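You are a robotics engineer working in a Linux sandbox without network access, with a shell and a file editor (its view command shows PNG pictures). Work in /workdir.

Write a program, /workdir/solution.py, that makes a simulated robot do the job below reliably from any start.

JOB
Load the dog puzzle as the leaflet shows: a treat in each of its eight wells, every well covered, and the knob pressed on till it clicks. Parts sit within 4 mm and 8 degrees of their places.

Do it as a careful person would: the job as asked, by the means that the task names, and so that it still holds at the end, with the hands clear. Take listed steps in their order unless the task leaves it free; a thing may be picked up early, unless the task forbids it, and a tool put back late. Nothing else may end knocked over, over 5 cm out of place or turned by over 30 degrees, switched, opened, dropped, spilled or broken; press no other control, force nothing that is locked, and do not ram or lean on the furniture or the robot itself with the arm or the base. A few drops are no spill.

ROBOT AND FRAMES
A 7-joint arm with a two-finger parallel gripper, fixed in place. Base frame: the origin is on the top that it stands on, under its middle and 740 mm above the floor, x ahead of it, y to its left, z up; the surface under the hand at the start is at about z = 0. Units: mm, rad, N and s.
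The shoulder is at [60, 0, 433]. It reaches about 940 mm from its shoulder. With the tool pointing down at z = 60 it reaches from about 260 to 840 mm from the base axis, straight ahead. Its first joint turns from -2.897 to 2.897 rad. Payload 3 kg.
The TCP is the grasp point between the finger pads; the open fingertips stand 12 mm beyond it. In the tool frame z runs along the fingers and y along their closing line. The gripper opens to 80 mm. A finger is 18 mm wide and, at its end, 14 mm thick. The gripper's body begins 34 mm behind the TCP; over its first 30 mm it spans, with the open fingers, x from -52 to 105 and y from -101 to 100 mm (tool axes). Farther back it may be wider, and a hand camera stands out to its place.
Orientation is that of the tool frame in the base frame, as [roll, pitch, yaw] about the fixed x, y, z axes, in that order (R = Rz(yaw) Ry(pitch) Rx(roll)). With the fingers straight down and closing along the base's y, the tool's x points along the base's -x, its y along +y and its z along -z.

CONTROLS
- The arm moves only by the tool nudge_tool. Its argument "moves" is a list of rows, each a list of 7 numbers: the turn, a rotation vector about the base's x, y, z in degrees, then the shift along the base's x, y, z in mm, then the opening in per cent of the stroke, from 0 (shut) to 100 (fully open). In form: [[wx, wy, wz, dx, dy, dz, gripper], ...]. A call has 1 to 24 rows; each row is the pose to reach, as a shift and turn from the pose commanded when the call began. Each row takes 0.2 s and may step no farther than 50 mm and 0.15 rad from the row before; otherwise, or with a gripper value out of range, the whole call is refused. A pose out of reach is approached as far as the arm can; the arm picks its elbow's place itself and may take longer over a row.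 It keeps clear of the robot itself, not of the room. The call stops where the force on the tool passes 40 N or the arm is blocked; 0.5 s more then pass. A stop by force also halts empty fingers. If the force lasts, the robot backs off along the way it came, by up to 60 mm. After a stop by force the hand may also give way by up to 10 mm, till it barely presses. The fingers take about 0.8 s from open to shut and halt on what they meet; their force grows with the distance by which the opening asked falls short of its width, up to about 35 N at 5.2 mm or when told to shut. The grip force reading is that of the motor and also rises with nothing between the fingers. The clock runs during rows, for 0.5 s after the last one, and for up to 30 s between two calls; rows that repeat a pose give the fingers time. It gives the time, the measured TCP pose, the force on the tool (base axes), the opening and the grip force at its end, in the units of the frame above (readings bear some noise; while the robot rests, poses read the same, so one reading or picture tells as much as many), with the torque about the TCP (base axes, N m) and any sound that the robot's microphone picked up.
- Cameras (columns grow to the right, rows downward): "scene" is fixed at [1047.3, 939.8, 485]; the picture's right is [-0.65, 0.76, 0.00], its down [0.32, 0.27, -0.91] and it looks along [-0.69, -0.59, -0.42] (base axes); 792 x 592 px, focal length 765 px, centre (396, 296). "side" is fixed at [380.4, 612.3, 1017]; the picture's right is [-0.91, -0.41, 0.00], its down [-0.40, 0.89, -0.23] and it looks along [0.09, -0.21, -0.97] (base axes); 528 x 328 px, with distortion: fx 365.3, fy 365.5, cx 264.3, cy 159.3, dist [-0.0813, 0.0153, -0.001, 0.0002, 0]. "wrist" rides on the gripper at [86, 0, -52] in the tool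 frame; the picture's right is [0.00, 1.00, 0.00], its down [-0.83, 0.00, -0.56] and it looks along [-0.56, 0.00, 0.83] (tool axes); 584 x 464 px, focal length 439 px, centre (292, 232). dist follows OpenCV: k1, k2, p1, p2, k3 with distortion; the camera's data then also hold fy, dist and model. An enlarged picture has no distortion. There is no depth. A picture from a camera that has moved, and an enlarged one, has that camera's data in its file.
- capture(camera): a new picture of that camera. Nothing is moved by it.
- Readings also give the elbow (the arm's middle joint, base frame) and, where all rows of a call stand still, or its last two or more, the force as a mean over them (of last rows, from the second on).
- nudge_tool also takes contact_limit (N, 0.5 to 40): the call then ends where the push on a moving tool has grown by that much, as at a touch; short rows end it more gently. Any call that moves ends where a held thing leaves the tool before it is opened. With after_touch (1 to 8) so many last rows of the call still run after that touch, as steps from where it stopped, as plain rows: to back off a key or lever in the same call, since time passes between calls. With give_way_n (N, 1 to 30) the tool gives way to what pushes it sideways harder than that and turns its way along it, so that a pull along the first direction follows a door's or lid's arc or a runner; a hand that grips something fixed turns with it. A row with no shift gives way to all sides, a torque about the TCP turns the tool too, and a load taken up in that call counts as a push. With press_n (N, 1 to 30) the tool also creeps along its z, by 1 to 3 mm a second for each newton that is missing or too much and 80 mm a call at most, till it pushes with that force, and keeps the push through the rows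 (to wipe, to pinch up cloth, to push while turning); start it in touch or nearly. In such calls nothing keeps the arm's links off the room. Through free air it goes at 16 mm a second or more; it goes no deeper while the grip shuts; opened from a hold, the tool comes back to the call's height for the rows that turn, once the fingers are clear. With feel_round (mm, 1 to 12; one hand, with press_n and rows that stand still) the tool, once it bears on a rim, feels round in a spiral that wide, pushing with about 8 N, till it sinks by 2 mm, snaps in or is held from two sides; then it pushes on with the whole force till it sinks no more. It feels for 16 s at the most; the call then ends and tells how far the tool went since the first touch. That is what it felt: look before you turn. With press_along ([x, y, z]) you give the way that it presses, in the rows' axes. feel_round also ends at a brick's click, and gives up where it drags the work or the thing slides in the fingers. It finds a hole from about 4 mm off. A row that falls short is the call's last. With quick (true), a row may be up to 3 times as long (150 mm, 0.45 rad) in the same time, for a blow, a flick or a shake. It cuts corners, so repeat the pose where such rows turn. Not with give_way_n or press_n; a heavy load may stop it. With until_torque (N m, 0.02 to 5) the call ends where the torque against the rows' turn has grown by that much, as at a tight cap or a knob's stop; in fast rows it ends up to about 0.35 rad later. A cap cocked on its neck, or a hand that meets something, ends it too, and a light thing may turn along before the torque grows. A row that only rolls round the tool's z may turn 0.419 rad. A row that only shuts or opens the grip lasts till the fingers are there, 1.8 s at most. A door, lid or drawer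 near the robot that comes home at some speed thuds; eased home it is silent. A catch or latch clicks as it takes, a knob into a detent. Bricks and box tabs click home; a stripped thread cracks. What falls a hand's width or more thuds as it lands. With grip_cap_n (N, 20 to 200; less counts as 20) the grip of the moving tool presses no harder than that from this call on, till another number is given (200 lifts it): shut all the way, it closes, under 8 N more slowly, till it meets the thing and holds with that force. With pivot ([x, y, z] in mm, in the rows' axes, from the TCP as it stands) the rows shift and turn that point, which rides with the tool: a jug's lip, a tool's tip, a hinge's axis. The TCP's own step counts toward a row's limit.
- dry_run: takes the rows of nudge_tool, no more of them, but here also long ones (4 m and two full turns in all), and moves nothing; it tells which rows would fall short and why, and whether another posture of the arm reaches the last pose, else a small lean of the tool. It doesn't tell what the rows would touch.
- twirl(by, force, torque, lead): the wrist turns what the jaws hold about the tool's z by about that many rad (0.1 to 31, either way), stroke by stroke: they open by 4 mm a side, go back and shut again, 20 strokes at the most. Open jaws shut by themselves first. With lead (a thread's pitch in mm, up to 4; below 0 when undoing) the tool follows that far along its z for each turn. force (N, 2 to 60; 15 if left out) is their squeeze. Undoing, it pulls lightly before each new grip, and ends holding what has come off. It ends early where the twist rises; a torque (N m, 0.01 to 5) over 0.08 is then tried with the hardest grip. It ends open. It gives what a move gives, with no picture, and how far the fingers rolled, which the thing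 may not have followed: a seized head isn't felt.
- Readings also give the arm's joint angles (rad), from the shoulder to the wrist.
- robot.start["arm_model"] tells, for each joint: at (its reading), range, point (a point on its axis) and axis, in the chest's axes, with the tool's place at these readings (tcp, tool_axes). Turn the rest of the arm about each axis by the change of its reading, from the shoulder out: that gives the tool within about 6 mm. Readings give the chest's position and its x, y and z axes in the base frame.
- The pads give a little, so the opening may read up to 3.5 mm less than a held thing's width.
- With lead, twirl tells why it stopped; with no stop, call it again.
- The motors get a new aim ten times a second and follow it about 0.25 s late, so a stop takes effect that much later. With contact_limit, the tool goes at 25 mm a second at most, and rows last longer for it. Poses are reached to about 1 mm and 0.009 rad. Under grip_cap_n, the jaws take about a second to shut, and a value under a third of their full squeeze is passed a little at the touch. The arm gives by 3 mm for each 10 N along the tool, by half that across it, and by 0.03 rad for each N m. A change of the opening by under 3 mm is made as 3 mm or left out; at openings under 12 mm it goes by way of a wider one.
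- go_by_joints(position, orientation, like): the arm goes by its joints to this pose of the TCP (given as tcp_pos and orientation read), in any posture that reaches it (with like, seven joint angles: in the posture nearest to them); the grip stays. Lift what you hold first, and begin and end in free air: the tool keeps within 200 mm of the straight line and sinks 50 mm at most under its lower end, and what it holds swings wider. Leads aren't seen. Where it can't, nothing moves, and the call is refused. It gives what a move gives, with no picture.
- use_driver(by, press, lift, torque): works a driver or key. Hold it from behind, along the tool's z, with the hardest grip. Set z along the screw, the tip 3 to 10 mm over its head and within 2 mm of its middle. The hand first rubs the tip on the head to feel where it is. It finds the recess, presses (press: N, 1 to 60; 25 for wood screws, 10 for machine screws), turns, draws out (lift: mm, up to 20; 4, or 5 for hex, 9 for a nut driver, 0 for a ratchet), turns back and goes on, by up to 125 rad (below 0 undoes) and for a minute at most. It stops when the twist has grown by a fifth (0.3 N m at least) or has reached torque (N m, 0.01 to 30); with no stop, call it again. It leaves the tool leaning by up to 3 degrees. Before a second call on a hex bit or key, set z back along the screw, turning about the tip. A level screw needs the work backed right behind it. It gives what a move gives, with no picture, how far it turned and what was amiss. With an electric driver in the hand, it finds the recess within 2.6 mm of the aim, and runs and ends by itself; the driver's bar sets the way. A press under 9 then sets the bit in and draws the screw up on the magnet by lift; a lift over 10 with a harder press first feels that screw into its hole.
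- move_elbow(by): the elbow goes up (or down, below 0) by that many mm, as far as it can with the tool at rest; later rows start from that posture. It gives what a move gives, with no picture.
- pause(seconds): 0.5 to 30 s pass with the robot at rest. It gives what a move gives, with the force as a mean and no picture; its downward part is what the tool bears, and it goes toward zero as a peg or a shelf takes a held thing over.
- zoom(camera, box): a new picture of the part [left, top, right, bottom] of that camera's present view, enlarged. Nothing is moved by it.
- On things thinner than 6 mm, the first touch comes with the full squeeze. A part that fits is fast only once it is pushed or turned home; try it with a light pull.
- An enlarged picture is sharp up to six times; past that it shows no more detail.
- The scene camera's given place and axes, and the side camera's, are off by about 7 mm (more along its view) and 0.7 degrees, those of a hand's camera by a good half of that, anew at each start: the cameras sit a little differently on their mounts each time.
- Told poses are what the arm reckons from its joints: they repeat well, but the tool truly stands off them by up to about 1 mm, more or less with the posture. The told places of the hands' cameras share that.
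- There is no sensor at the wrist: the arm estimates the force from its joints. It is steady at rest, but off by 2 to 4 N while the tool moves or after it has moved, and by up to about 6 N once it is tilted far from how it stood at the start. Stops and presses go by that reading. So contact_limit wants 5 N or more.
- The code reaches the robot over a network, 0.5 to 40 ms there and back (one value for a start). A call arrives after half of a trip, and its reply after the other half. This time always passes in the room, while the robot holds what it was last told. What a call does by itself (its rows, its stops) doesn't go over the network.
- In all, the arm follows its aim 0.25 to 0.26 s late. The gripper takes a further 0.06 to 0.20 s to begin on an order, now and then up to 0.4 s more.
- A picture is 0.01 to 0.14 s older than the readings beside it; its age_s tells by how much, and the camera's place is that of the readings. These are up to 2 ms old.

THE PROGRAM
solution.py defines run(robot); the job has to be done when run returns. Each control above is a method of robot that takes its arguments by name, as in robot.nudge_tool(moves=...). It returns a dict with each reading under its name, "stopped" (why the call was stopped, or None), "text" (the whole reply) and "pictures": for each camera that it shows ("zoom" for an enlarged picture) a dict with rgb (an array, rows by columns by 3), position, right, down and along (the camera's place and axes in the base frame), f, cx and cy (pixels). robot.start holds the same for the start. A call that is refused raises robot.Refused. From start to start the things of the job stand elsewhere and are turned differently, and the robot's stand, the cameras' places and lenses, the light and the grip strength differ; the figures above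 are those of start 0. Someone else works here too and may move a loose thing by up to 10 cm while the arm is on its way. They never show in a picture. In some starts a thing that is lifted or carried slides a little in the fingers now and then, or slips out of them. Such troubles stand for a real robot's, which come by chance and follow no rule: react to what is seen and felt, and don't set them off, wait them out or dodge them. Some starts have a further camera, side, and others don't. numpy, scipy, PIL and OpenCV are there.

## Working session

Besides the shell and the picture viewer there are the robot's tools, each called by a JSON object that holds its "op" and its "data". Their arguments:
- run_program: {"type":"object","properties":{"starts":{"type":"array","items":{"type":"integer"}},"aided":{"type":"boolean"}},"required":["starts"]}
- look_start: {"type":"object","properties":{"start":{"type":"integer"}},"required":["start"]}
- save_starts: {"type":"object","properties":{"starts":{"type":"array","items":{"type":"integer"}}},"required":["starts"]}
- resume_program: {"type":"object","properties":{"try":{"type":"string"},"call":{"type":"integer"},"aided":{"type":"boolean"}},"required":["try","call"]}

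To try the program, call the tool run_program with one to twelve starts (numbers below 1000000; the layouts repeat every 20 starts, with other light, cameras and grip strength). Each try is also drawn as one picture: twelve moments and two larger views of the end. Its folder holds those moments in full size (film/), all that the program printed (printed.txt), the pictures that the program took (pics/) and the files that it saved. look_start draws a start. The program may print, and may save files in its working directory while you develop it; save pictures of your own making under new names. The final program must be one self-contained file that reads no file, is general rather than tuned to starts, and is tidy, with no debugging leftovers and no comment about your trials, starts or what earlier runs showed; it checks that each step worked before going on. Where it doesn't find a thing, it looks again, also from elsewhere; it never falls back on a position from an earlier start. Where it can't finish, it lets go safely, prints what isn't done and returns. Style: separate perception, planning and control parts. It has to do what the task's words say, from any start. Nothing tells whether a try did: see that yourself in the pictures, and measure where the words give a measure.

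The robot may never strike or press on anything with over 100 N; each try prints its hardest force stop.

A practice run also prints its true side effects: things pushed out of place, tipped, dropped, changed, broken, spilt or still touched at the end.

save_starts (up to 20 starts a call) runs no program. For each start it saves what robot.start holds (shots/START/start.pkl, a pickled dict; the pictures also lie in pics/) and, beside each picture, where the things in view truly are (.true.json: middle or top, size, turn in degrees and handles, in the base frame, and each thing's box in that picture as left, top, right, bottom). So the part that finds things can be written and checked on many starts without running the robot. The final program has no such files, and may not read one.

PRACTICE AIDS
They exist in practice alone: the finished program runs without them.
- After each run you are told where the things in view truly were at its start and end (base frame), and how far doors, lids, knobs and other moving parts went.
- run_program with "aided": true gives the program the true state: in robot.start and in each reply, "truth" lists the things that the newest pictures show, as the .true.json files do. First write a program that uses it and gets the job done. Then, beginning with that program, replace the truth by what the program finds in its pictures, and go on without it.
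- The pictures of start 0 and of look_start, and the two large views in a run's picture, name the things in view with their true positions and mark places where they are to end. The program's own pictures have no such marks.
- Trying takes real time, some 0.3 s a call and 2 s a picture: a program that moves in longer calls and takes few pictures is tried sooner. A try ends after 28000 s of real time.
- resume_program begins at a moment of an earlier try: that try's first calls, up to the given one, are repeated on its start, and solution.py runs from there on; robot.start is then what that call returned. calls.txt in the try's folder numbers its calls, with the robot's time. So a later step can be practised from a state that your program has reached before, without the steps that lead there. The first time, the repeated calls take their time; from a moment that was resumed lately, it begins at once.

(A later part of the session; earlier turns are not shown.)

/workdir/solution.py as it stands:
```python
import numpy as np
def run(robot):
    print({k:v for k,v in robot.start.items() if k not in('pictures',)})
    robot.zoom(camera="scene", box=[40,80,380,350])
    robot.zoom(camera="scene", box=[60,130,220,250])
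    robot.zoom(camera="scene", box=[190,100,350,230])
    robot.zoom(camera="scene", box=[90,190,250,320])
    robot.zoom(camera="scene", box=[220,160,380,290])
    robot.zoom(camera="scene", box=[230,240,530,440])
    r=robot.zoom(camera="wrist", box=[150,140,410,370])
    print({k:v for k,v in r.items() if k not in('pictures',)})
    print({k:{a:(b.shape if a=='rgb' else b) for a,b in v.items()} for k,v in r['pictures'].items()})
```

View /workdir/runs/002_start0/pics/001_zoom.png

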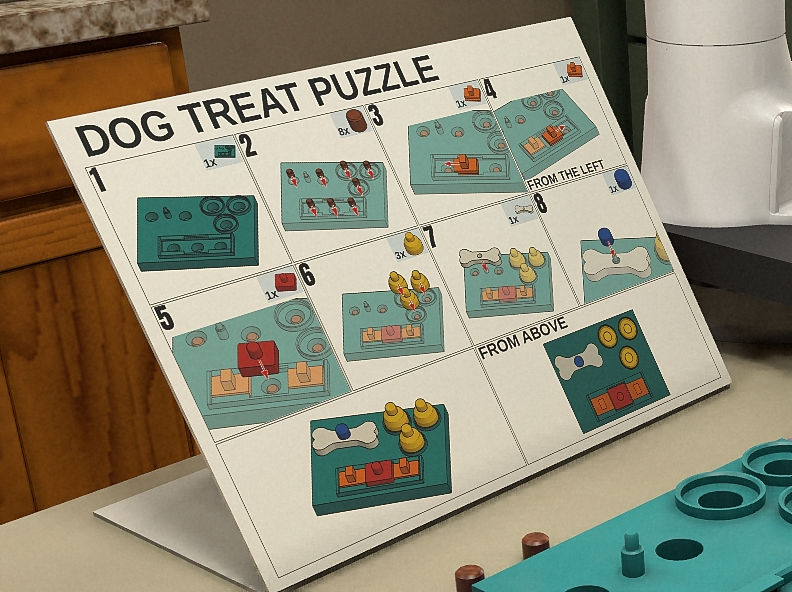

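View /workdir/runs/002_start0/pics/002_zoom.png

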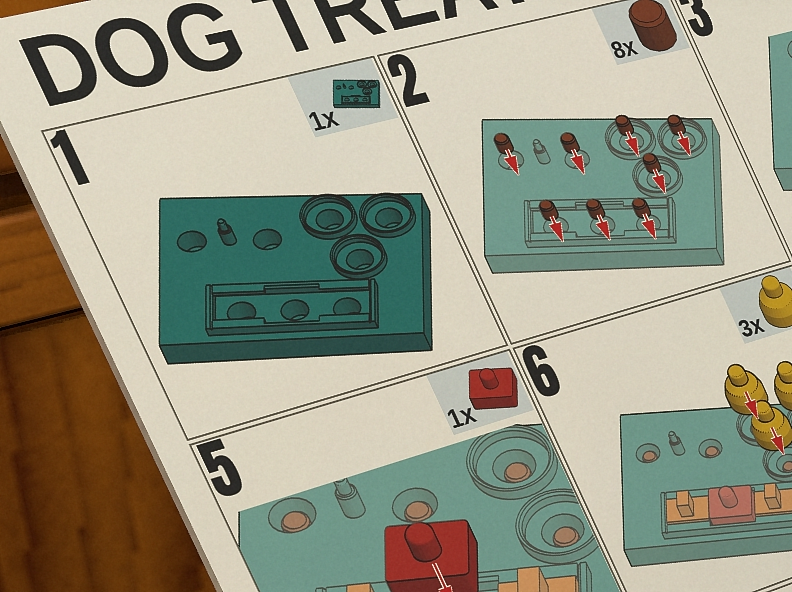

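View /workdir/runs/002_start0/pics/003_zoom.png

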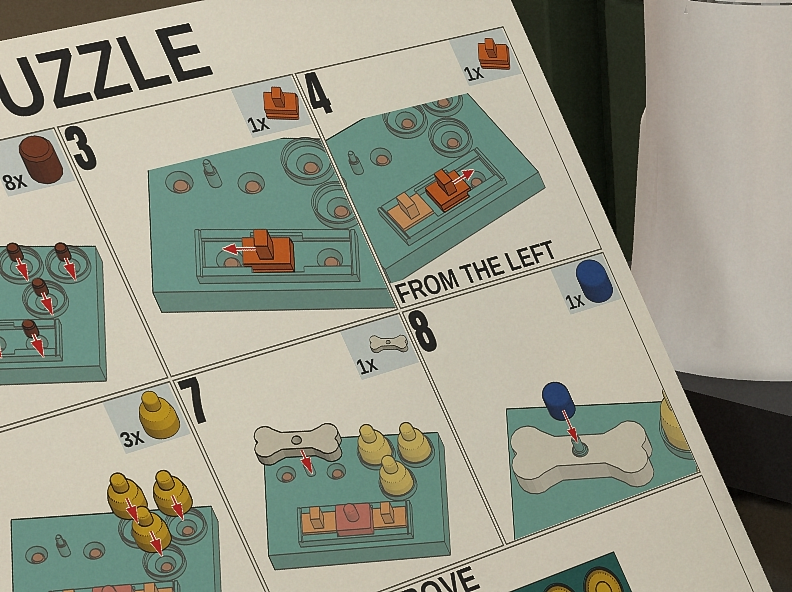

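View /workdir/runs/002_start0/pics/004_zoom.png

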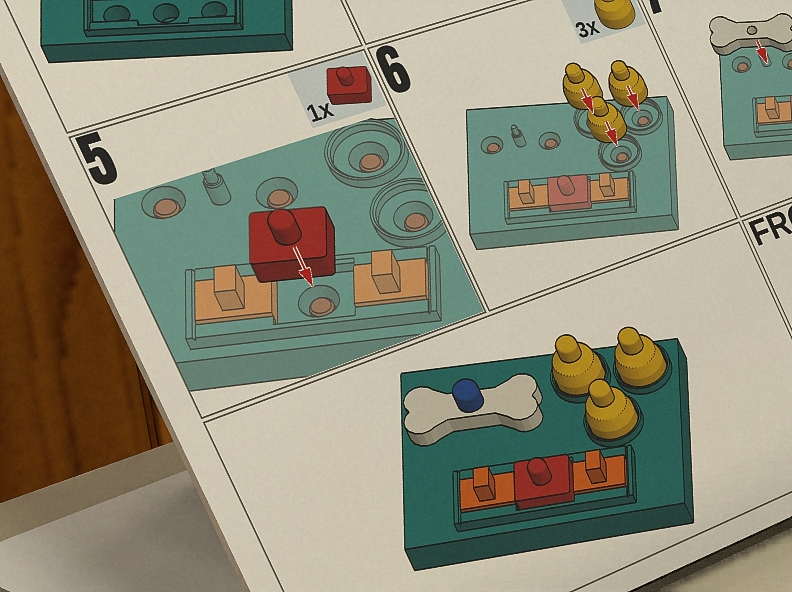

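View /workdir/runs/002_start0/pics/005_zoom.png

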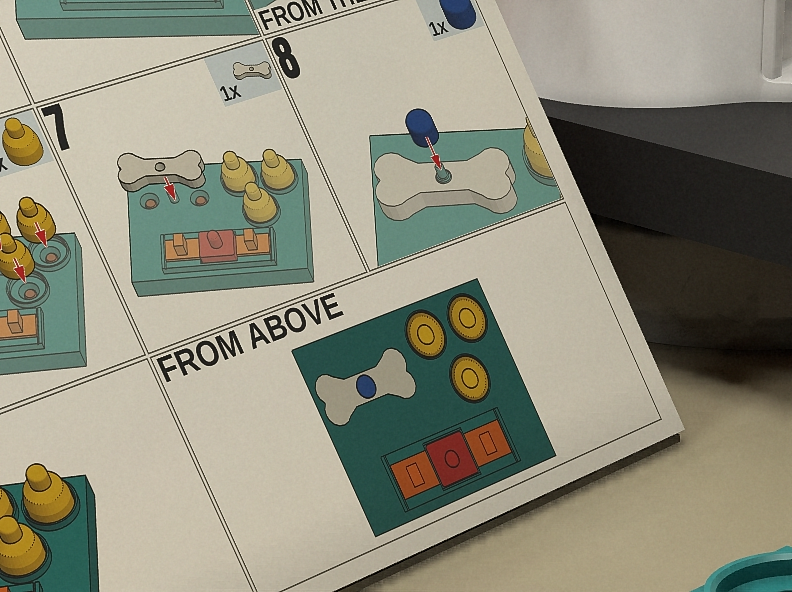

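View /workdir/runs/002_start0/pics/006_zoom.png

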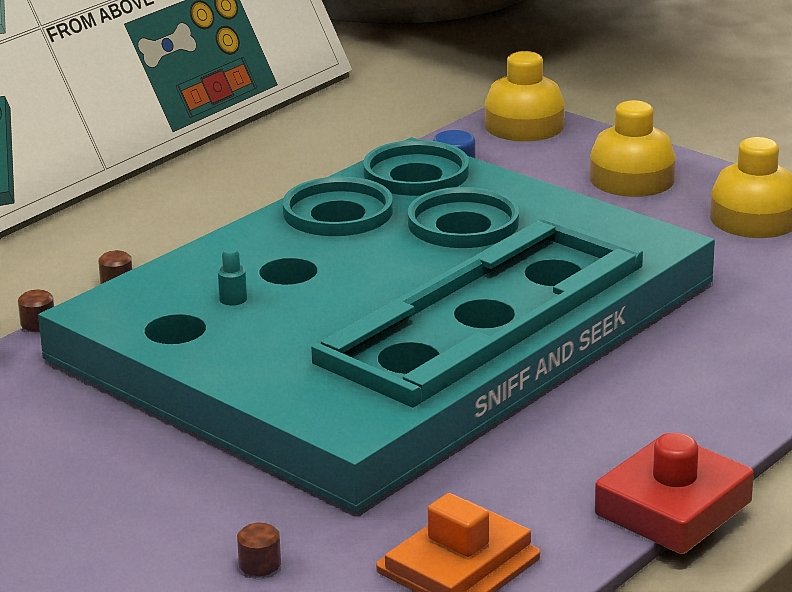

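View /workdir/runs/002_start0/pics/007_zoom.png

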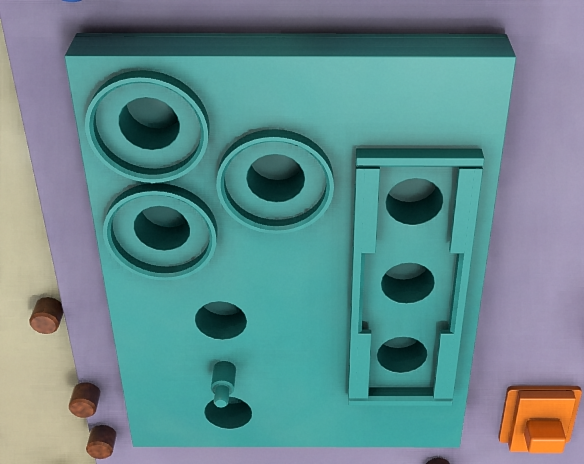

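```bash
cd /workdir; mkdir -p dev/img; cat > dev/mont.py <<'EOF'
import sys, cv2, numpy as np
def mont(files, out, cols=2, scale=1.0, labels=None):
    ims=[cv2.imread(f) if isinstance(f,str) else f for f in files]
    ims=[cv2.resize(i,None,fx=scale,fy=scale,interpolation=cv2.INTER_AREA if scale<1 else cv2.INTER_CUBIC) if scale!=1 else i.copy() for i in ims]
    h=max(i.shape[0] for i in ims); w=max(i.shape[1] for i in ims)
    rows=(len(ims)+cols-1)//cols
    M=np.zeros((rows*h,cols*w,3),np.uint8)
    for k,i in enumerate(ims):
        if labels: cv2.putText(i,str(labels[k]),(4,16),0,0.55,(0,0,255),2)
        M[(k//cols)*h:(k//cols)*h+i.shape[0],(k%cols)*w:(k%cols)*w+i.shape[1]]=i
    cv2.imwrite(out,M)
if __name__=='__main__':
    out,cols,scale=sys.argv[1],int(sys.argv[2]),float(sys.argv[3])
    fs=sys.argv[4:]
    mont(fs,out,cols,scale,[f.split('/')[-1][:7] if 'shots' not in f else f.split('/')[1] for f in fs])
EOF
python3 dev/mont.py dev/img/w0.png 4 0.75 $(for i in 0 1 2 3 4 5 6 7 8 9 10 11; do echo shots/$i/pics/000_wrist.png; done)
python3 dev/mont.py dev/img/w1.png 4 0.75 $(for i in 12 13 14 15 16 17 18 19; do echo shots/$i/pics/000_wrist.png; done)
python3 dev/mont.py dev/img/s0.png 4 0.55 $(for i in 0 1 2 3 4 5 6 7 8 9 10 11; do echo shots/$i/pics/000_scene.png; done)
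python3 dev/mont.py dev/img/s1.png 4 0.55 $(for i in 12 13 14 15 16 17 18 19; do echo shots/$i/pics/000_scene.png; done)
python3 - <<'EOF'
import pickle, json, numpy as np
for s in range(20):
    st=pickle.load(open(f'shots/{s}/start.pkl','rb'))
    th={}
    for c in st['pictures']:
        for t in json.load(open(f'shots/{s}/pics/000_{c}.true.json'))['things']:
            th[(t['name'],tuple(t['centre']))]=t
    print(s, st['tcp_pos'], st['orientation'], st['chest position'], [(c,p['rgb'].shape[:2],round(p['f'])) for c,p in st['pictures'].items()], 'scene',st['pictures']['scene']['position'])
    print('    ', '; '.join(f"{t['name'].split()[-1]} {[int(v) for v in t['centre']]} {int(t['yaw'])}"+(f" T{t['tilt']}" if t['tilt'] else '') for t in th.values()))
EOF
```

```text
0 [187.4, 364.5, 337.5] [-3.14, 0.0, 3.141] [-0.2, 0.2, 433.0] [('scene', (592, 792), 765), ('wrist', (464, 584), 439), ('side', (328, 528), 365)] scene [1047.3  939.8  485. ]
     base [410, 355, 34] -180; treat [700, 393, 8] -78; treat [559, 230, 16] 13; treat [520, 225, 16] -48; treat [644, 258, 16] -99; treat [591, 448, 16] -171; treat [610, 191, 8] 30; treat [457, 211, 8] 111; treat [696, 286, 8] -86 T90; cover [705, 507, 18] -60 T8; cover [540, 508, 22] -180; block [453, 551, 24] -1; cup [179, 257, 30] -46; cup [200, 350, 30] -180; cup [200, 430, 30] -180; bone [184, 534, 15] 55
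1 [155.9, 456.2, 254.7] [-3.141, 0.0, 3.142] [-0.1, -0.0, 432.9] [('scene', (592, 792), 733), ('wrist', (464, 584), 439), ('side', (328, 528), 397)] scene [ 677.2 -162.   767.9]
     base [355, 490, 34] 90; treat [227, 301, 16] 144; treat [335, 193, 8] 176; treat [221, 359, 16] -37; treat [384, 195, 8] 76; treat [461, 197, 8] -68; treat [519, 272, 16] -135; treat [248, 254, 16] 38; treat [464, 283, 16] -58; cover [518, 204, 18] 72 T9; cover [508, 360, 22] 90; block [547, 455, 24] -128; cup [246, 705, 30] 110; cup [350, 700, 30] 90; cup [441, 701, 30] -141; bone [515, 650, 15] 90
2 [102.3, 397.2, 277.2] [-3.142, -0.002, 3.138] [0.1, 0.1, 433.0] [('scene', (592, 792), 649), ('wrist', (464, 584), 439), ('side', (328, 528), 338)] scene [969.7 638.3 836.9]
     base [460, 305, 34] -180; treat [692, 143, 8] -167; treat [539, 436, 16] -54; treat [636, 392, 16] -67; treat [686, 436, 16] -55; treat [655, 274, 16] -78; treat [763, 285, 8] -102; treat [626, 210, 16] 163; treat [650, 428, 16] -1; cover [776, 449, 14] -180; cover [590, 458, 22] -180; block [511, 516, 23] 46 T13; cup [250, 220, 30] -180; cup [250, 300, 30] -180; cup [250, 380, 30] -180; bone [278, 477, 15] 24
3 [491.3, 268.2, 255.2] [-3.141, 0.0, -3.14] [0.0, -0.0, 433.0] [('scene', (592, 792), 813), ('wrist', (464, 584), 439), ('side', (328, 528), 410)] scene [1134.8  793.6  637.6]
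     base [460, 205, 34] -180; treat [788, 377, 8] -174; treat [689, 277, 16] 19; treat [579, 389, 16] -65; treat [804, 106, 8] 101; treat [742, 251, 8] 88 T90; treat [632, 143, 16] 108; treat [623, 277, 16] -90; treat [687, 137, 16] 22; cover [675, 358, 22] -180; cover [674, 53, 19] -81 T11; block [499, 385, 24] 59; cup [250, 120, 30] -180; cup [250, 200, 30] -180; cup [259, 269, 30] -121; bone [300, 365, 15] -180
4 [549.3, 107.5, 265.8] [3.141, 0.0, -3.141] [-0.0, 0.1, 433.1] [('scene', (592, 792), 678), ('wrist', (464, 584), 439), ('side', (328, 528), 418)] scene [502.1 564.1 981.9]
     base [410, 255, 34] -180; treat [719, 162, 8] -16; treat [586, 97, 8] -147; treat [684, 343, 8] -14; treat [729, 319, 8] 102; treat [533, 110, 9] -1 T90; treat [759, 355, 8] 178; treat [587, 179, 16] 76; treat [575, 262, 16] -17; cover [656, 163, 22] 133; cover [464, 107, 19] -22 T11; block [450, 412, 24] -180; cup [217, 151, 30] 101; cup [200, 250, 30] -180; cup [200, 330, 30] -180; bone [201, 440, 15] -179
5 [500.3, 120.1, 302.6] [-3.141, 0.0, -3.141] [-0.1, -0.0, 432.9] [('scene', (592, 792), 813), ('wrist', (464, 584), 439), ('side', (328, 528), 383)] scene [1253.3  918.7  851.5]
     base [401, 166, 34] 85; treat [708, 189, 8] 168; treat [648, 131, 16] 114; treat [626, 47, 8] 53; treat [626, 94, 16] 22; treat [716, 274, 8] 98; treat [538, 60, 9] 163 T12; treat [586, 89, 16] 73; treat [708, 336, 8] -122; cover [559, 279, 22] 86; cover [540, 358, 22] -180; block [450, 362, 24] -180; cup [222, 106, 30] -30; cup [200, 200, 30] 180; cup [200, 280, 30] -180; bone [263, 384, 15] -148
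6 [438.5, -166.1, 271.9] [3.141, 0.0, -3.14] [0.2, -0.0, 433.1] [('scene', (592, 792), 644), ('wrist', (464, 584), 439), ('side', (328, 528), 366)] scene [1060.3  665.7  655.6]
     base [458, 166, 33] 93 T1; treat [692, 109, 16] 55; treat [708, 388, 16] 19; treat [746, 221, 8] -161; treat [699, 156, 16] -138; treat [689, 38, 8] 152; treat [653, 382, 16] 148; treat [793, 276, 8] -125; treat [692, 196, 16] 179; cover [798, 376, 14] 160; cover [612, 127, 22] 80; block [479, 365, 24] -143; cup [268, 135, 30] -40; cup [270, 209, 30] -9; cup [250, 280, 30] -180; bone [286, 377, 15] -5
7 [269.9, 395.1, 362.8] [-3.14, -0.002, 3.141] [0.1, 0.0, 432.9] [('scene', (592, 792), 758), ('wrist', (464, 584), 439), ('side', (328, 528), 342)] scene [ 717.8 -158.5  755.2]
     base [355, 490, 34] 90; treat [236, 255, 16] -122; treat [457, 326, 16] 85; treat [193, 209, 8] 87; treat [358, 177, 8] 86; treat [475, 292, 16] -1; treat [202, 168, 8] -20; treat [350, 323, 16] 26; treat [304, 195, 8] 149; cover [483, 209, 19] -133 T10; cover [532, 383, 22] -164; block [544, 476, 24] 146; cup [270, 700, 30] 90; cup [350, 700, 30] 90; cup [437, 720, 30] -40; bone [515, 650, 15] 90
8 [470.6, 118.7, 314.9] [3.142, 0.001, 3.14] [-0.1, -0.1, 432.9] [('scene', (592, 792), 728), ('wrist', (464, 584), 439), ('side', (328, 528), 409)] scene [-239.2  586.   625.7]
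     base [410, 355, 34] -180; treat [513, 490, 16] 158; treat [498, 228, 16] -134; treat [475, 492, 16] -49; treat [592, 226, 16] -162; treat [710, 363, 8] 38; treat [648, 268, 16] 34; treat [657, 231, 16] 35; treat [558, 187, 8] -38; cover [728, 443, 14] 73; cover [632, 535, 22] 106; block [424, 573, 22] 107 T11; cup [221, 248, 30] -98; cup [200, 350, 30] -180; cup [182, 523, 30] 139; bone [316, 538, 15] -41
9 [159.9, 427.1, 287.2] [3.141, 0.0, -3.141] [0.1, -0.1, 433.1] [('scene', (592, 792), 813), ('wrist', (464, 584), 439), ('side', (328, 528), 357)] scene [1140.6  883.7 1078. ]
     base [454, 209, 34] -168; treat [559, 429, 16] 6; treat [795, 157, 8] 39; treat [756, 204, 8] 102; treat [764, 241, 8] -114; treat [701, 99, 9] 0 T90; treat [797, 348, 8] -13; treat [575, 368, 16] -124; treat [757, 295, 8] -46; cover [684, 214, 22] -52; cover [755, 409, 18] -22 T8; block [500, 412, 24] -180; cup [250, 170, 30] 180; cup [250, 250, 30] 180; cup [250, 330, 30] -180; bone [300, 415, 15] -180
10 [250.7, 371.4, 297.1] [3.142, 0.0, -3.14] [0.0, 0.1, 432.9] [('scene', (592, 792), 660), ('wrist', (464, 584), 439), ('side', (328, 528), 349)] scene [965.3 552.5 844.1]
     base [460, 305, 34] -180; treat [690, 303, 16] -9; treat [724, 216, 16] -16; treat [792, 388, 8] 5; treat [714, 160, 8] 165; treat [782, 161, 8] -21; treat [650, 320, 16] 157; treat [643, 266, 16] -107; treat [627, 189, 16] -75; cover [609, 453, 22] 110; cover [559, 164, 20] 178 T18; block [500, 462, 24] -180; cup [232, 226, 30] 69; cup [250, 300, 30] -180; cup [283, 397, 30] 8; bone [233, 476, 15] 2
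11 [486.6, -68.5, 276.4] [3.141, 0.0, -3.142] [-0.0, -0.0, 433.1] [('scene', (592, 792), 778), ('wrist', (464, 584), 439), ('side', (328, 528), 336)] scene [1083.7  676.2  602.7]
     base [410, 255, 34] -180; treat [674, 255, 16] -25; treat [657, 86, 8] 73; treat [457, 94, 8] 82; treat [491, 84, 8] -103; treat [611, 104, 9] -180 T90; treat [727, 177, 8] 64; treat [776, 179, 8] -174; treat [655, 124, 16] 5; cover [698, 333, 18] 54 T9; cover [540, 408, 22] -180; block [424, 469, 22] 39 T12; cup [175, 146, 30] 166; cup [229, 226, 30] -30; cup [205, 322, 30] -44; bone [205, 413, 15] 9
12 [345.3, 359.7, 363.1] [-3.141, 0.0, -3.139] [0.1, -0.1, 432.9] [('scene', (592, 792), 775), ('wrist', (464, 584), 439), ('side', (328, 528), 371)] scene [898.  823.8 824.6]
     base [460, 305, 34] -180; treat [663, 157, 8] -1 T90; treat [701, 329, 16] -16; treat [768, 440, 8] -164; treat [769, 342, 8] -111; treat [577, 137, 8] 68; treat [744, 219, 8] 89 T90; treat [790, 204, 8] -145; treat [627, 269, 16] -20; cover [684, 416, 22] 160; cover [590, 458, 22] -180; block [485, 521, 22] -95 T13; cup [264, 210, 30] 177; cup [250, 300, 30] -180; cup [270, 377, 30] -64; bone [300, 465, 15] -180
13 [510.3, 231.1, 280.3] [-3.142, 0.0, -3.142] [-0.1, -0.1, 433.0] [('scene', (592, 792), 813), ('wrist', (464, 584), 439), ('side', (328, 528), 326)] scene [1344.3  807.   921.2]
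     base [410, 355, 34] -180; treat [722, 446, 8] 79; treat [598, 267, 16] -52; treat [515, 192, 8] -50; treat [695, 184, 8] 13; treat [668, 363, 16] 109; treat [652, 460, 16] 176; treat [693, 401, 8] -91 T90; treat [588, 228, 16] 13; cover [612, 539, 22] 6; cover [528, 521, 22] 166; block [447, 543, 24] 76; cup [177, 268, 30] 15; cup [200, 350, 30] -180; cup [232, 433, 30] 36; bone [250, 515, 15] -180
14 [527.4, 138.1, 264.4] [-3.141, 0.0, 3.141] [-0.1, -0.1, 433.1] [('scene', (592, 792), 661), ('wrist', (464, 584), 439), ('side', (328, 528), 418)] scene [981.3 638.9 791.5]
     base [410, 355, 34] -180; treat [657, 292, 16] 96; treat [584, 457, 16] 2; treat [515, 228, 16] 51; treat [695, 417, 8] -87 T90; treat [663, 324, 16] -85; treat [722, 495, 8] -60; treat [650, 211, 8] -130; treat [708, 297, 8] -157; cover [583, 228, 22] -86; cover [629, 534, 22] 19; block [456, 555, 24] 80; cup [200, 270, 30] -180; cup [200, 350, 30] -180; cup [200, 430, 30] -180; bone [250, 515, 15] -180
15 [485.1, -17.9, 275.2] [3.142, 0.002, 3.14] [-0.1, 0.0, 432.9] [('scene', (592, 792), 663), ('wrist', (464, 584), 439), ('side', (328, 528), 418)] scene [1115.3 -344.6  675.2]
     base [470, -110, 34] 135; treat [571, -293, 16] -156; treat [642, -354, 8] -130; treat [619, -253, 16] 57; treat [597, -383, 8] 47 T90; treat [805, -204, 8] -73; treat [421, -237, 16] -20; treat [671, -264, 16] 140; treat [555, -260, 16] -17; cover [701, -150, 22] -176; cover [687, -318, 14] -44; block [645, -17, 24] 178; cup [262, -21, 30] 135; cup [318, 35, 30] 135; cup [375, 73, 30] -51; bone [470, 117, 15] 135
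16 [442.0, 302.8, 321.3] [3.142, 0.0, -3.14] [-0.1, -0.2, 433.1] [('scene', (592, 792), 716), ('wrist', (464, 584), 439), ('side', (328, 528), 359)] scene [1073.2  649.8  692.9]
     base [460, 305, 34] -180; treat [635, 135, 8] -157; treat [696, 248, 16] -80; treat [758, 435, 8] 171; treat [642, 266, 16] 112; treat [770, 299, 8] -168; treat [585, 137, 8] 125; treat [616, 187, 16] 38; treat [674, 337, 16] -46; cover [723, 383, 22] -89; cover [634, 390, 22] 81; block [500, 462, 24] -180; cup [250, 220, 30] -180; cup [283, 302, 30] 152; cup [250, 380, 30] -180; bone [324, 488, 15] -118
17 [177.0, 422.5, 263.0] [3.141, 0.0, -3.142] [0.0, 0.0, 433.0] [('scene', (592, 792), 735), ('wrist', (464, 584), 439), ('side', (328, 528), 390)] scene [1056.7  631.9  786.2]
     base [460, 305, 34] 180; treat [721, 370, 16] 56; treat [619, 148, 8] 84; treat [813, 170, 8] 150; treat [640, 243, 16] 29; treat [762, 204, 8] -131; treat [620, 401, 16] 177; treat [752, 328, 8] 129; treat [659, 282, 16] 141; cover [745, 433, 18] -58 T9; cover [692, 173, 22] -5; block [565, 519, 22] 177 T16; cup [250, 220, 30] 180; cup [283, 310, 30] 112; cup [250, 380, 30] 180; bone [229, 460, 15] -163
18 [548.5, -112.3, 253.5] [-3.141, 0.0, 3.141] [0.1, -0.1, 432.9] [('scene', (592, 792), 754), ('wrist', (464, 584), 439), ('side', (328, 528), 355)] scene [1101.5  749.4  650.5]
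     base [460, 305, 34] -180; treat [551, 154, 8] 0 T90; treat [763, 343, 8] -8; treat [697, 172, 16] 27; treat [790, 383, 8] 84; treat [758, 188, 8] 49; treat [693, 282, 16] -59; treat [643, 263, 16] -67; treat [740, 404, 8] 92 T90; cover [708, 461, 22] 127; cover [590, 458, 22] -180; block [500, 462, 24] -180; cup [272, 215, 30] 174; cup [285, 310, 30] 9; cup [260, 387, 30] 67; bone [312, 482, 15] -17
19 [437.1, 53.4, 349.3] [3.142, 0.0, 3.138] [0.0, -0.0, 433.0] [('scene', (592, 792), 813), ('wrist', (464, 584), 439), ('side', (328, 528), 341)] scene [1133.7  717.2 1176. ]
     base [460, 305, 34] -180; treat [602, 144, 8] 15; treat [714, 370, 16] 116; treat [774, 374, 8] -52; treat [639, 453, 16] -21; treat [758, 270, 8] -40; treat [665, 176, 16] -28; treat [806, 160, 8] -10; treat [543, 137, 8] 160; cover [740, 433, 18] -92 T13; cover [634, 377, 22] -6; block [553, 504, 24] -86; cup [235, 194, 30] 17; cup [269, 289, 30] -20; cup [283, 373, 30] -177; bone [235, 477, 15] 55
```

View /workdir/dev/img/w0.png

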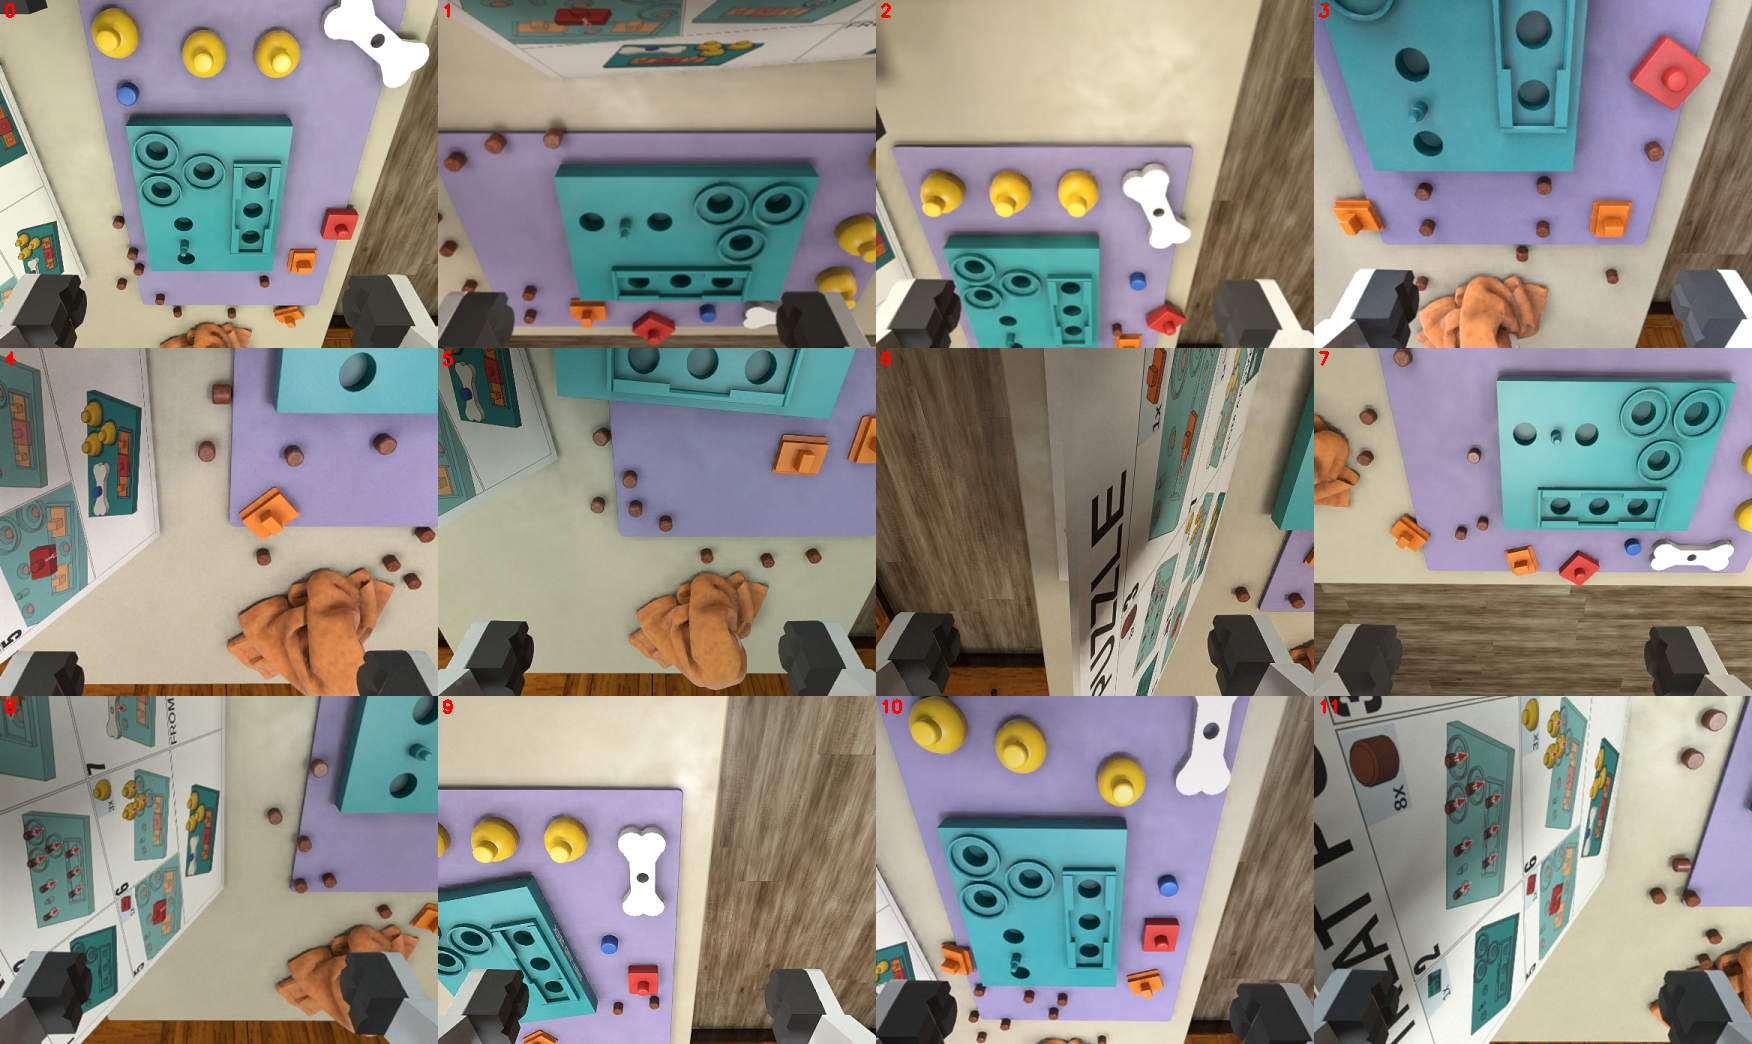

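View /workdir/dev/img/s0.png

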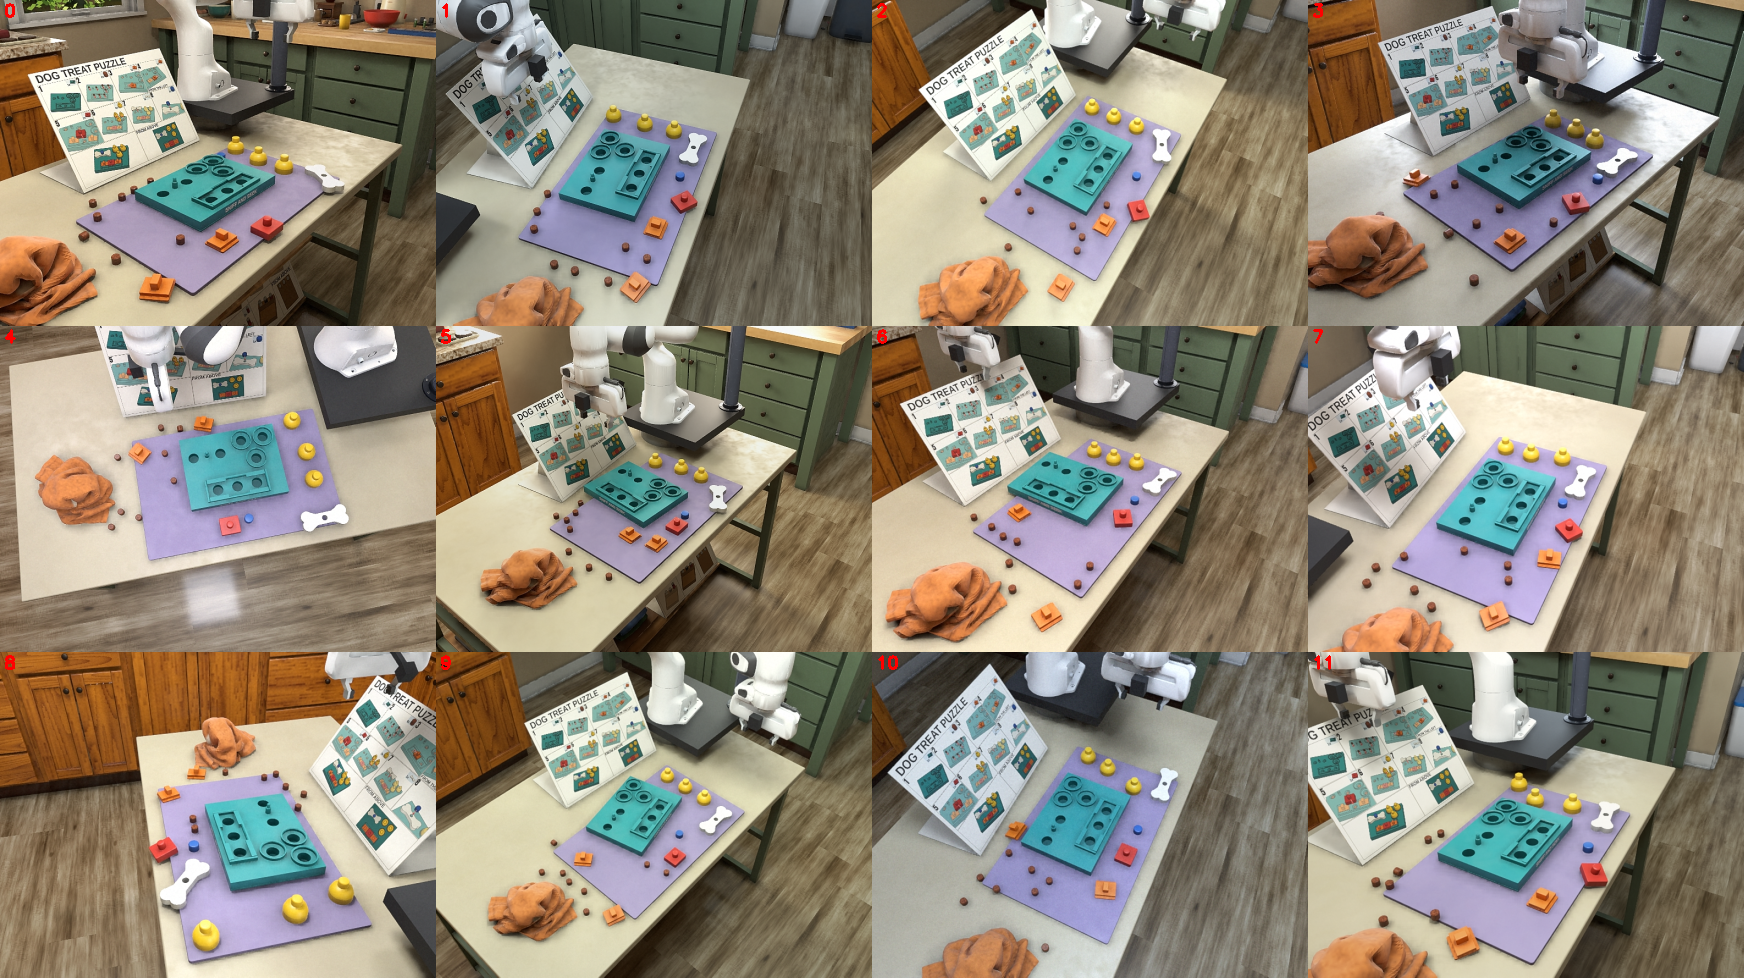

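View /workdir/dev/img/s1.png

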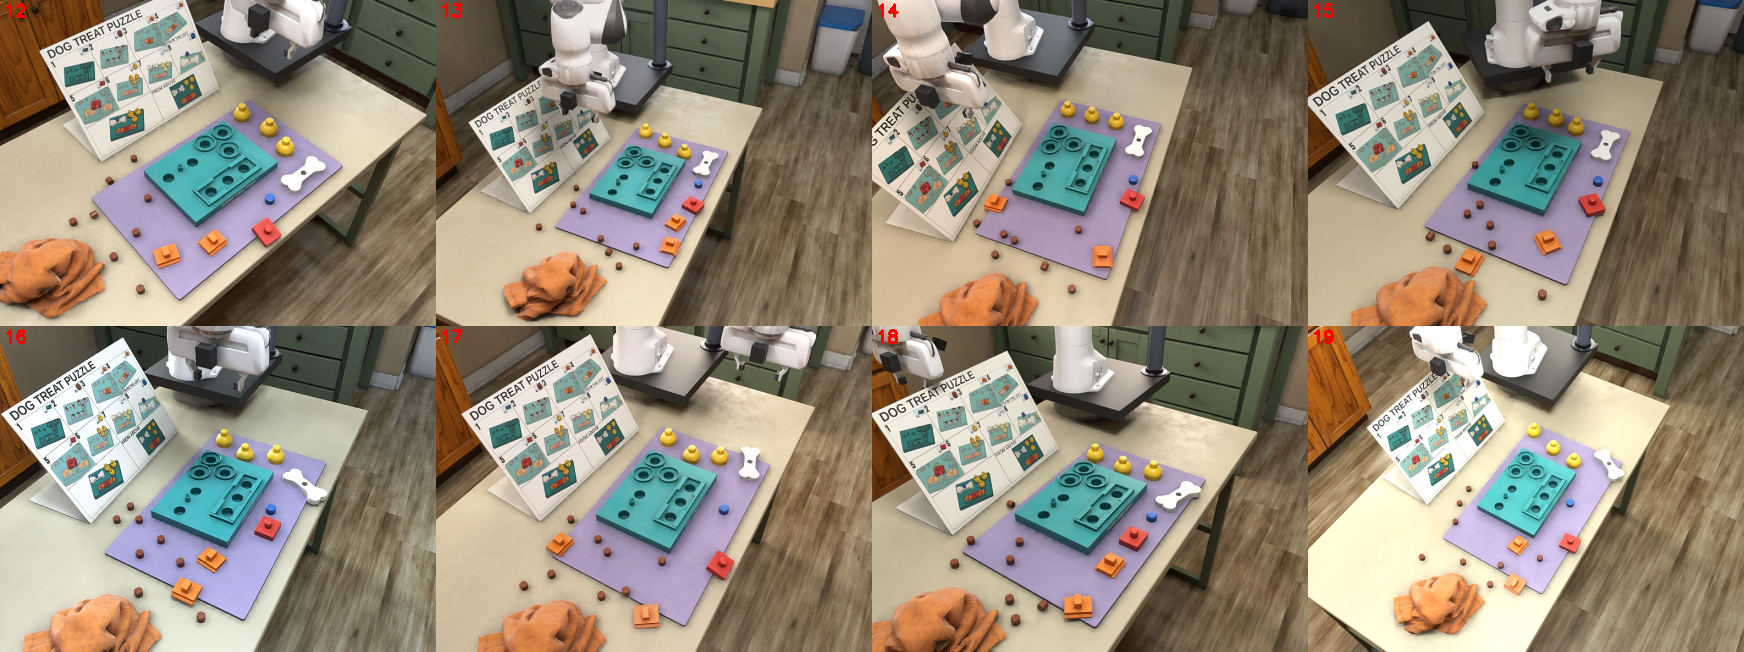

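```bash
cd /workdir; python3 dev/mont.py dev/img/d0.png 4 0.85 $(for i in $(seq 0 19); do echo shots/$i/pics/000_side.png; done); cat shots/*/pics/*.true.json | python3 -c "
import sys,re,collections
s=sys.stdin.read()
print(collections.Counter(re.findall(r'\"name\": \"([^\"]*)\"',s)))
print(collections.Counter(re.findall(r'\"name\": \"([^\"]*)\", \"centre\": [^s]*\"size\": (\[[^\]]*\])',s)))
"
```

```text
Counter({'meaty dog treat': 480, 'hiding cup': 180, 'sliding cover': 120, 'dog puzzle base': 60, 'stop block': 60, 'swivel bone': 60})
Counter({('meaty dog treat', '[17.0, 17.0, 16.0]'): 480, ('hiding cup', '[47.0, 47.0, 44.0]'): 180, ('sliding cover', '[50.0, 46.0, 27.0]'): 120, ('dog puzzle base', '[264.0, 200.0, 52.0]'): 60, ('stop block', '[52.0, 46.0, 32.0]'): 60, ('swivel bone', '[123.0, 54.0, 14.0]'): 60})
```

View /workdir/dev/img/d0.png

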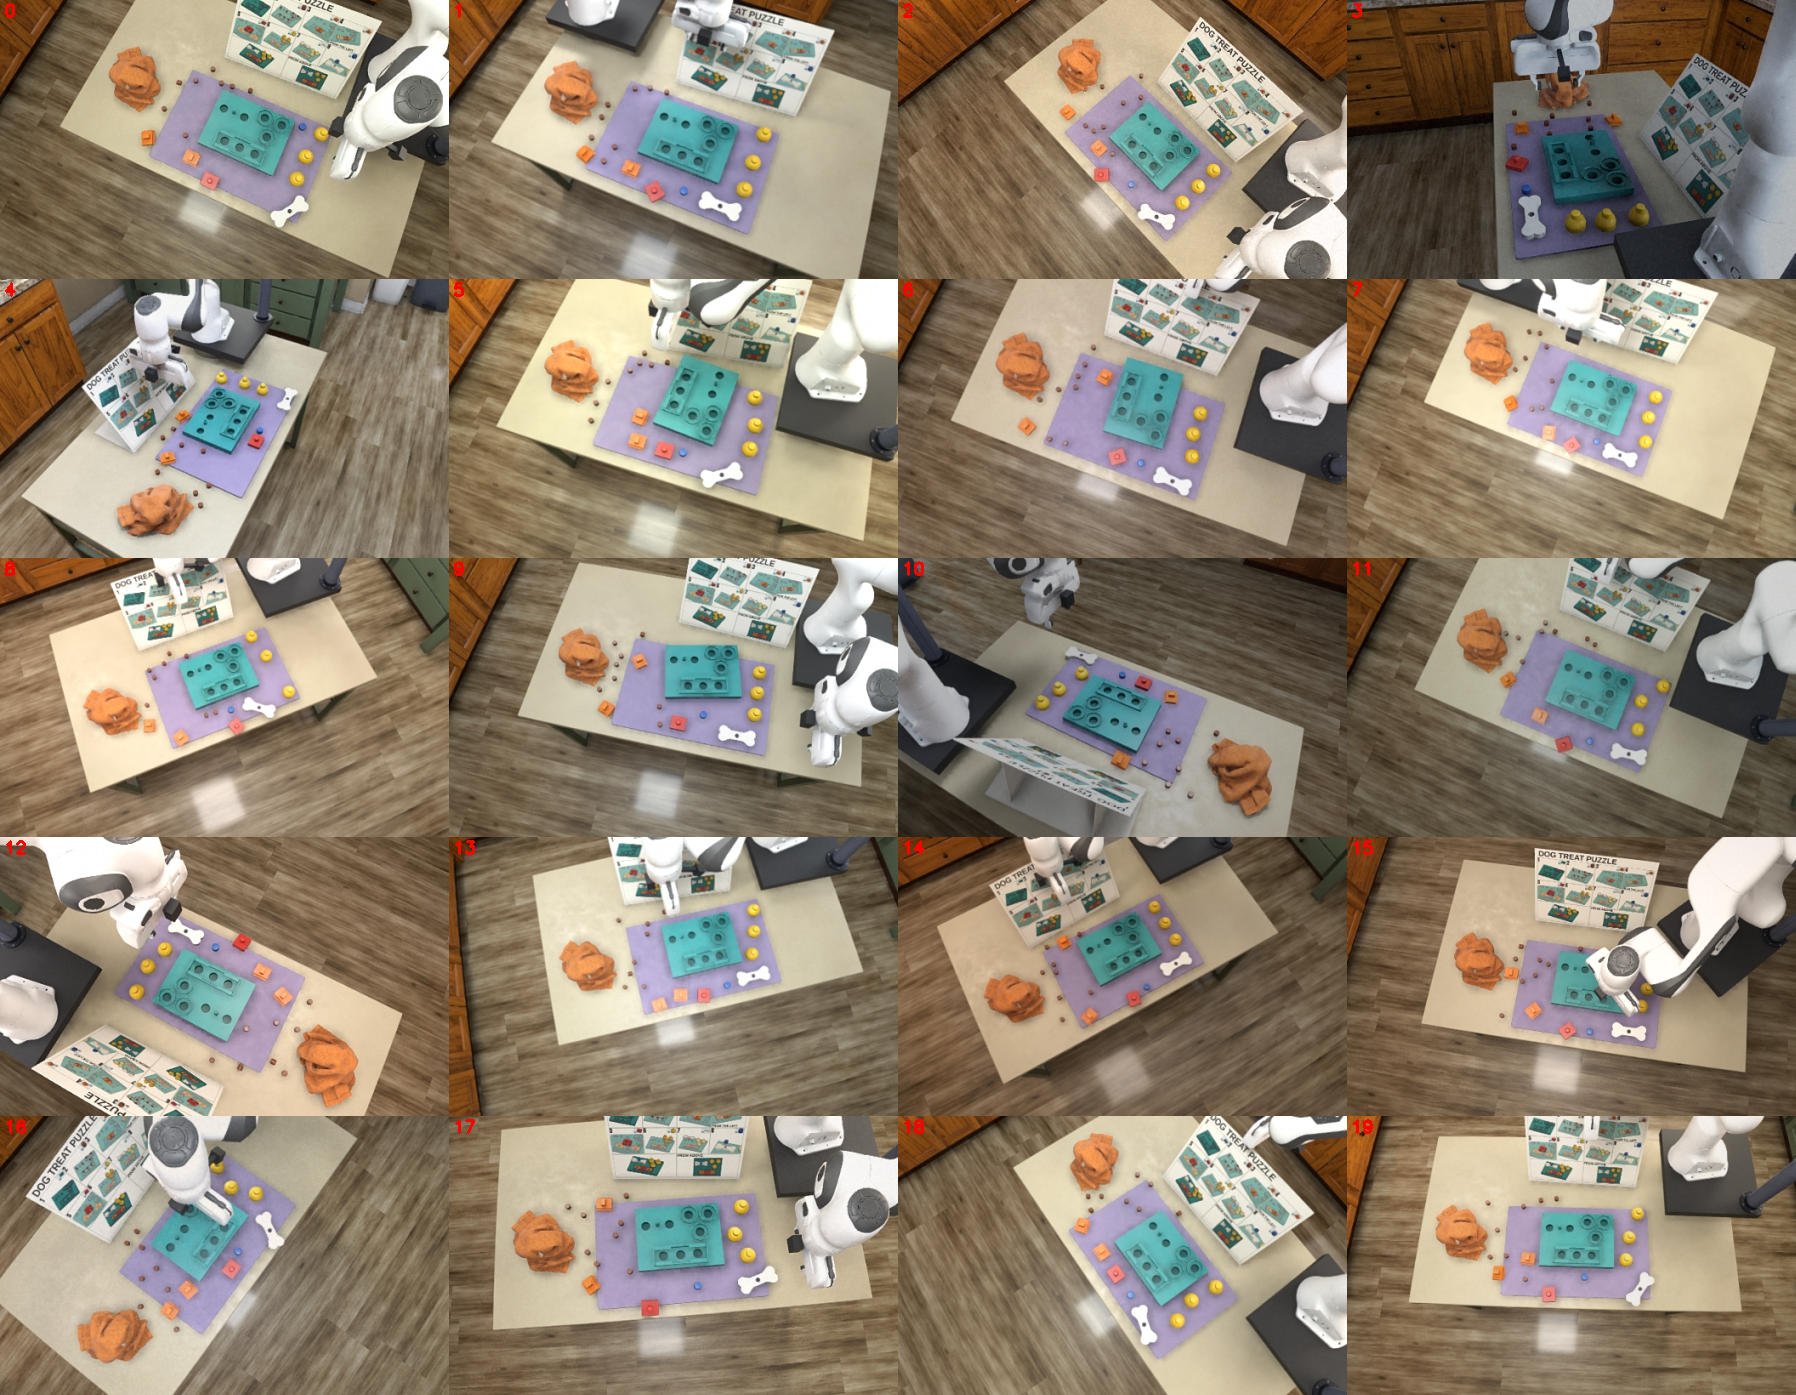

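```bash
cd /workdir; cat > dev/mini.py <<'EOF'
import numpy as np, time, pickle
from scipy.spatial.transform import Rotation as Rot
class A:
    def __init__(s, robot):
        s.r=robot; s.last=robot.start; s.grip=100; s.log=[]
    @property
    def p(s): return np.array(s.last['tcp_pos'])
    @property
    def R(s): return Rot.from_euler('xyz',s.last['orientation']).as_matrix()
    def go(s,p,R=None,grip=None,step=40,hold=1,**kw):
        R=s.R if R is None else R
        if grip is not None: s.grip=grip
        d=np.array(p)-s.p; w=Rot.from_matrix(R@s.R.T).as_rotvec()
        n=max(1,int(np.ceil(max(np.linalg.norm(d)/step,np.linalg.norm(w)/0.14))))
        n=min(n,24-hold)
        rows=[[*np.degrees(w*k/n),*(d*k/n),s.grip] for k in list(range(1,n+1))+[n]*hold]
        t=time.time()
        s.last=s.r.nudge_tool(moves=[[float(v) for v in r] for r in rows],**kw)
        l=s.last
        print('go',np.round(p,1),'->',l['tcp_pos'],'err',np.round(s.p-p,2),np.round(np.degrees(Rot.from_matrix(s.R@R.T).as_rotvec()),2),'F',l['force'],'w',l['gripper_width'],l['gripper_force'],'q',l['joint angles'],l['stopped'],list(l.get('pictures',{})),'t',l['clock'])
        return l
    def shot(s,box=None,tag='',cam='wrist'):
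        r=s.r.capture(camera=cam) if box is None else s.r.zoom(camera=cam,box=[int(b) for b in box])
        pic=list(r['pictures'].values())[0]
        s.log.append(dict(tag=tag,pic=pic,p=s.p,R=s.R,w=s.last['gripper_width'],truth=r.get('truth'),q=s.last['joint angles']))
        return r
    def save(s,name='log.pkl'):
        pickle.dump(s.log,open(name,'wb'))
def tool(yaw,pitch=0):
    # yaw: direction of tool x in the plane (deg); pitch: about tool y
    return (Rot.from_euler('z',yaw,degrees=True)*Rot.from_euler('x',180,degrees=True)*Rot.from_euler('y',pitch,degrees=True)).as_matrix()
CAM=np.array([86.3,0,-52]); AL=np.array([-0.5622,0,0.827])
def look(target,dist,yaw,pitch):
    R=tool(yaw,pitch)
    return np.array(target)-dist*(R@AL)-R@CAM, R
EOF
cat dev/mini.py > solution.py; cat >> solution.py <<'EOF'
def run(robot):
    a=A(robot)
    r=a.go(*look([410,355,38],400,180,0)); print(r['text'])
    r=a.shot(); print(r['text'], list(r))
    for yaw,pitch in [(180,0),(180,34),(225,20),(270,34),(270,0),(315,20),(360,0),(360,34)]:
        p,R=look([410,355,38],330,yaw,pitch)
        a.go(p,R); a.go(p,R)
        a.shot(tag=f'{yaw},{pitch}')
        for box in ([60,40,310,238],[274,40,524,238],[60,226,310,424],[274,226,524,424]):
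            a.shot(box,tag=f'{yaw},{pitch}')
    a.save()
EOF
```

```text
(no output)
```

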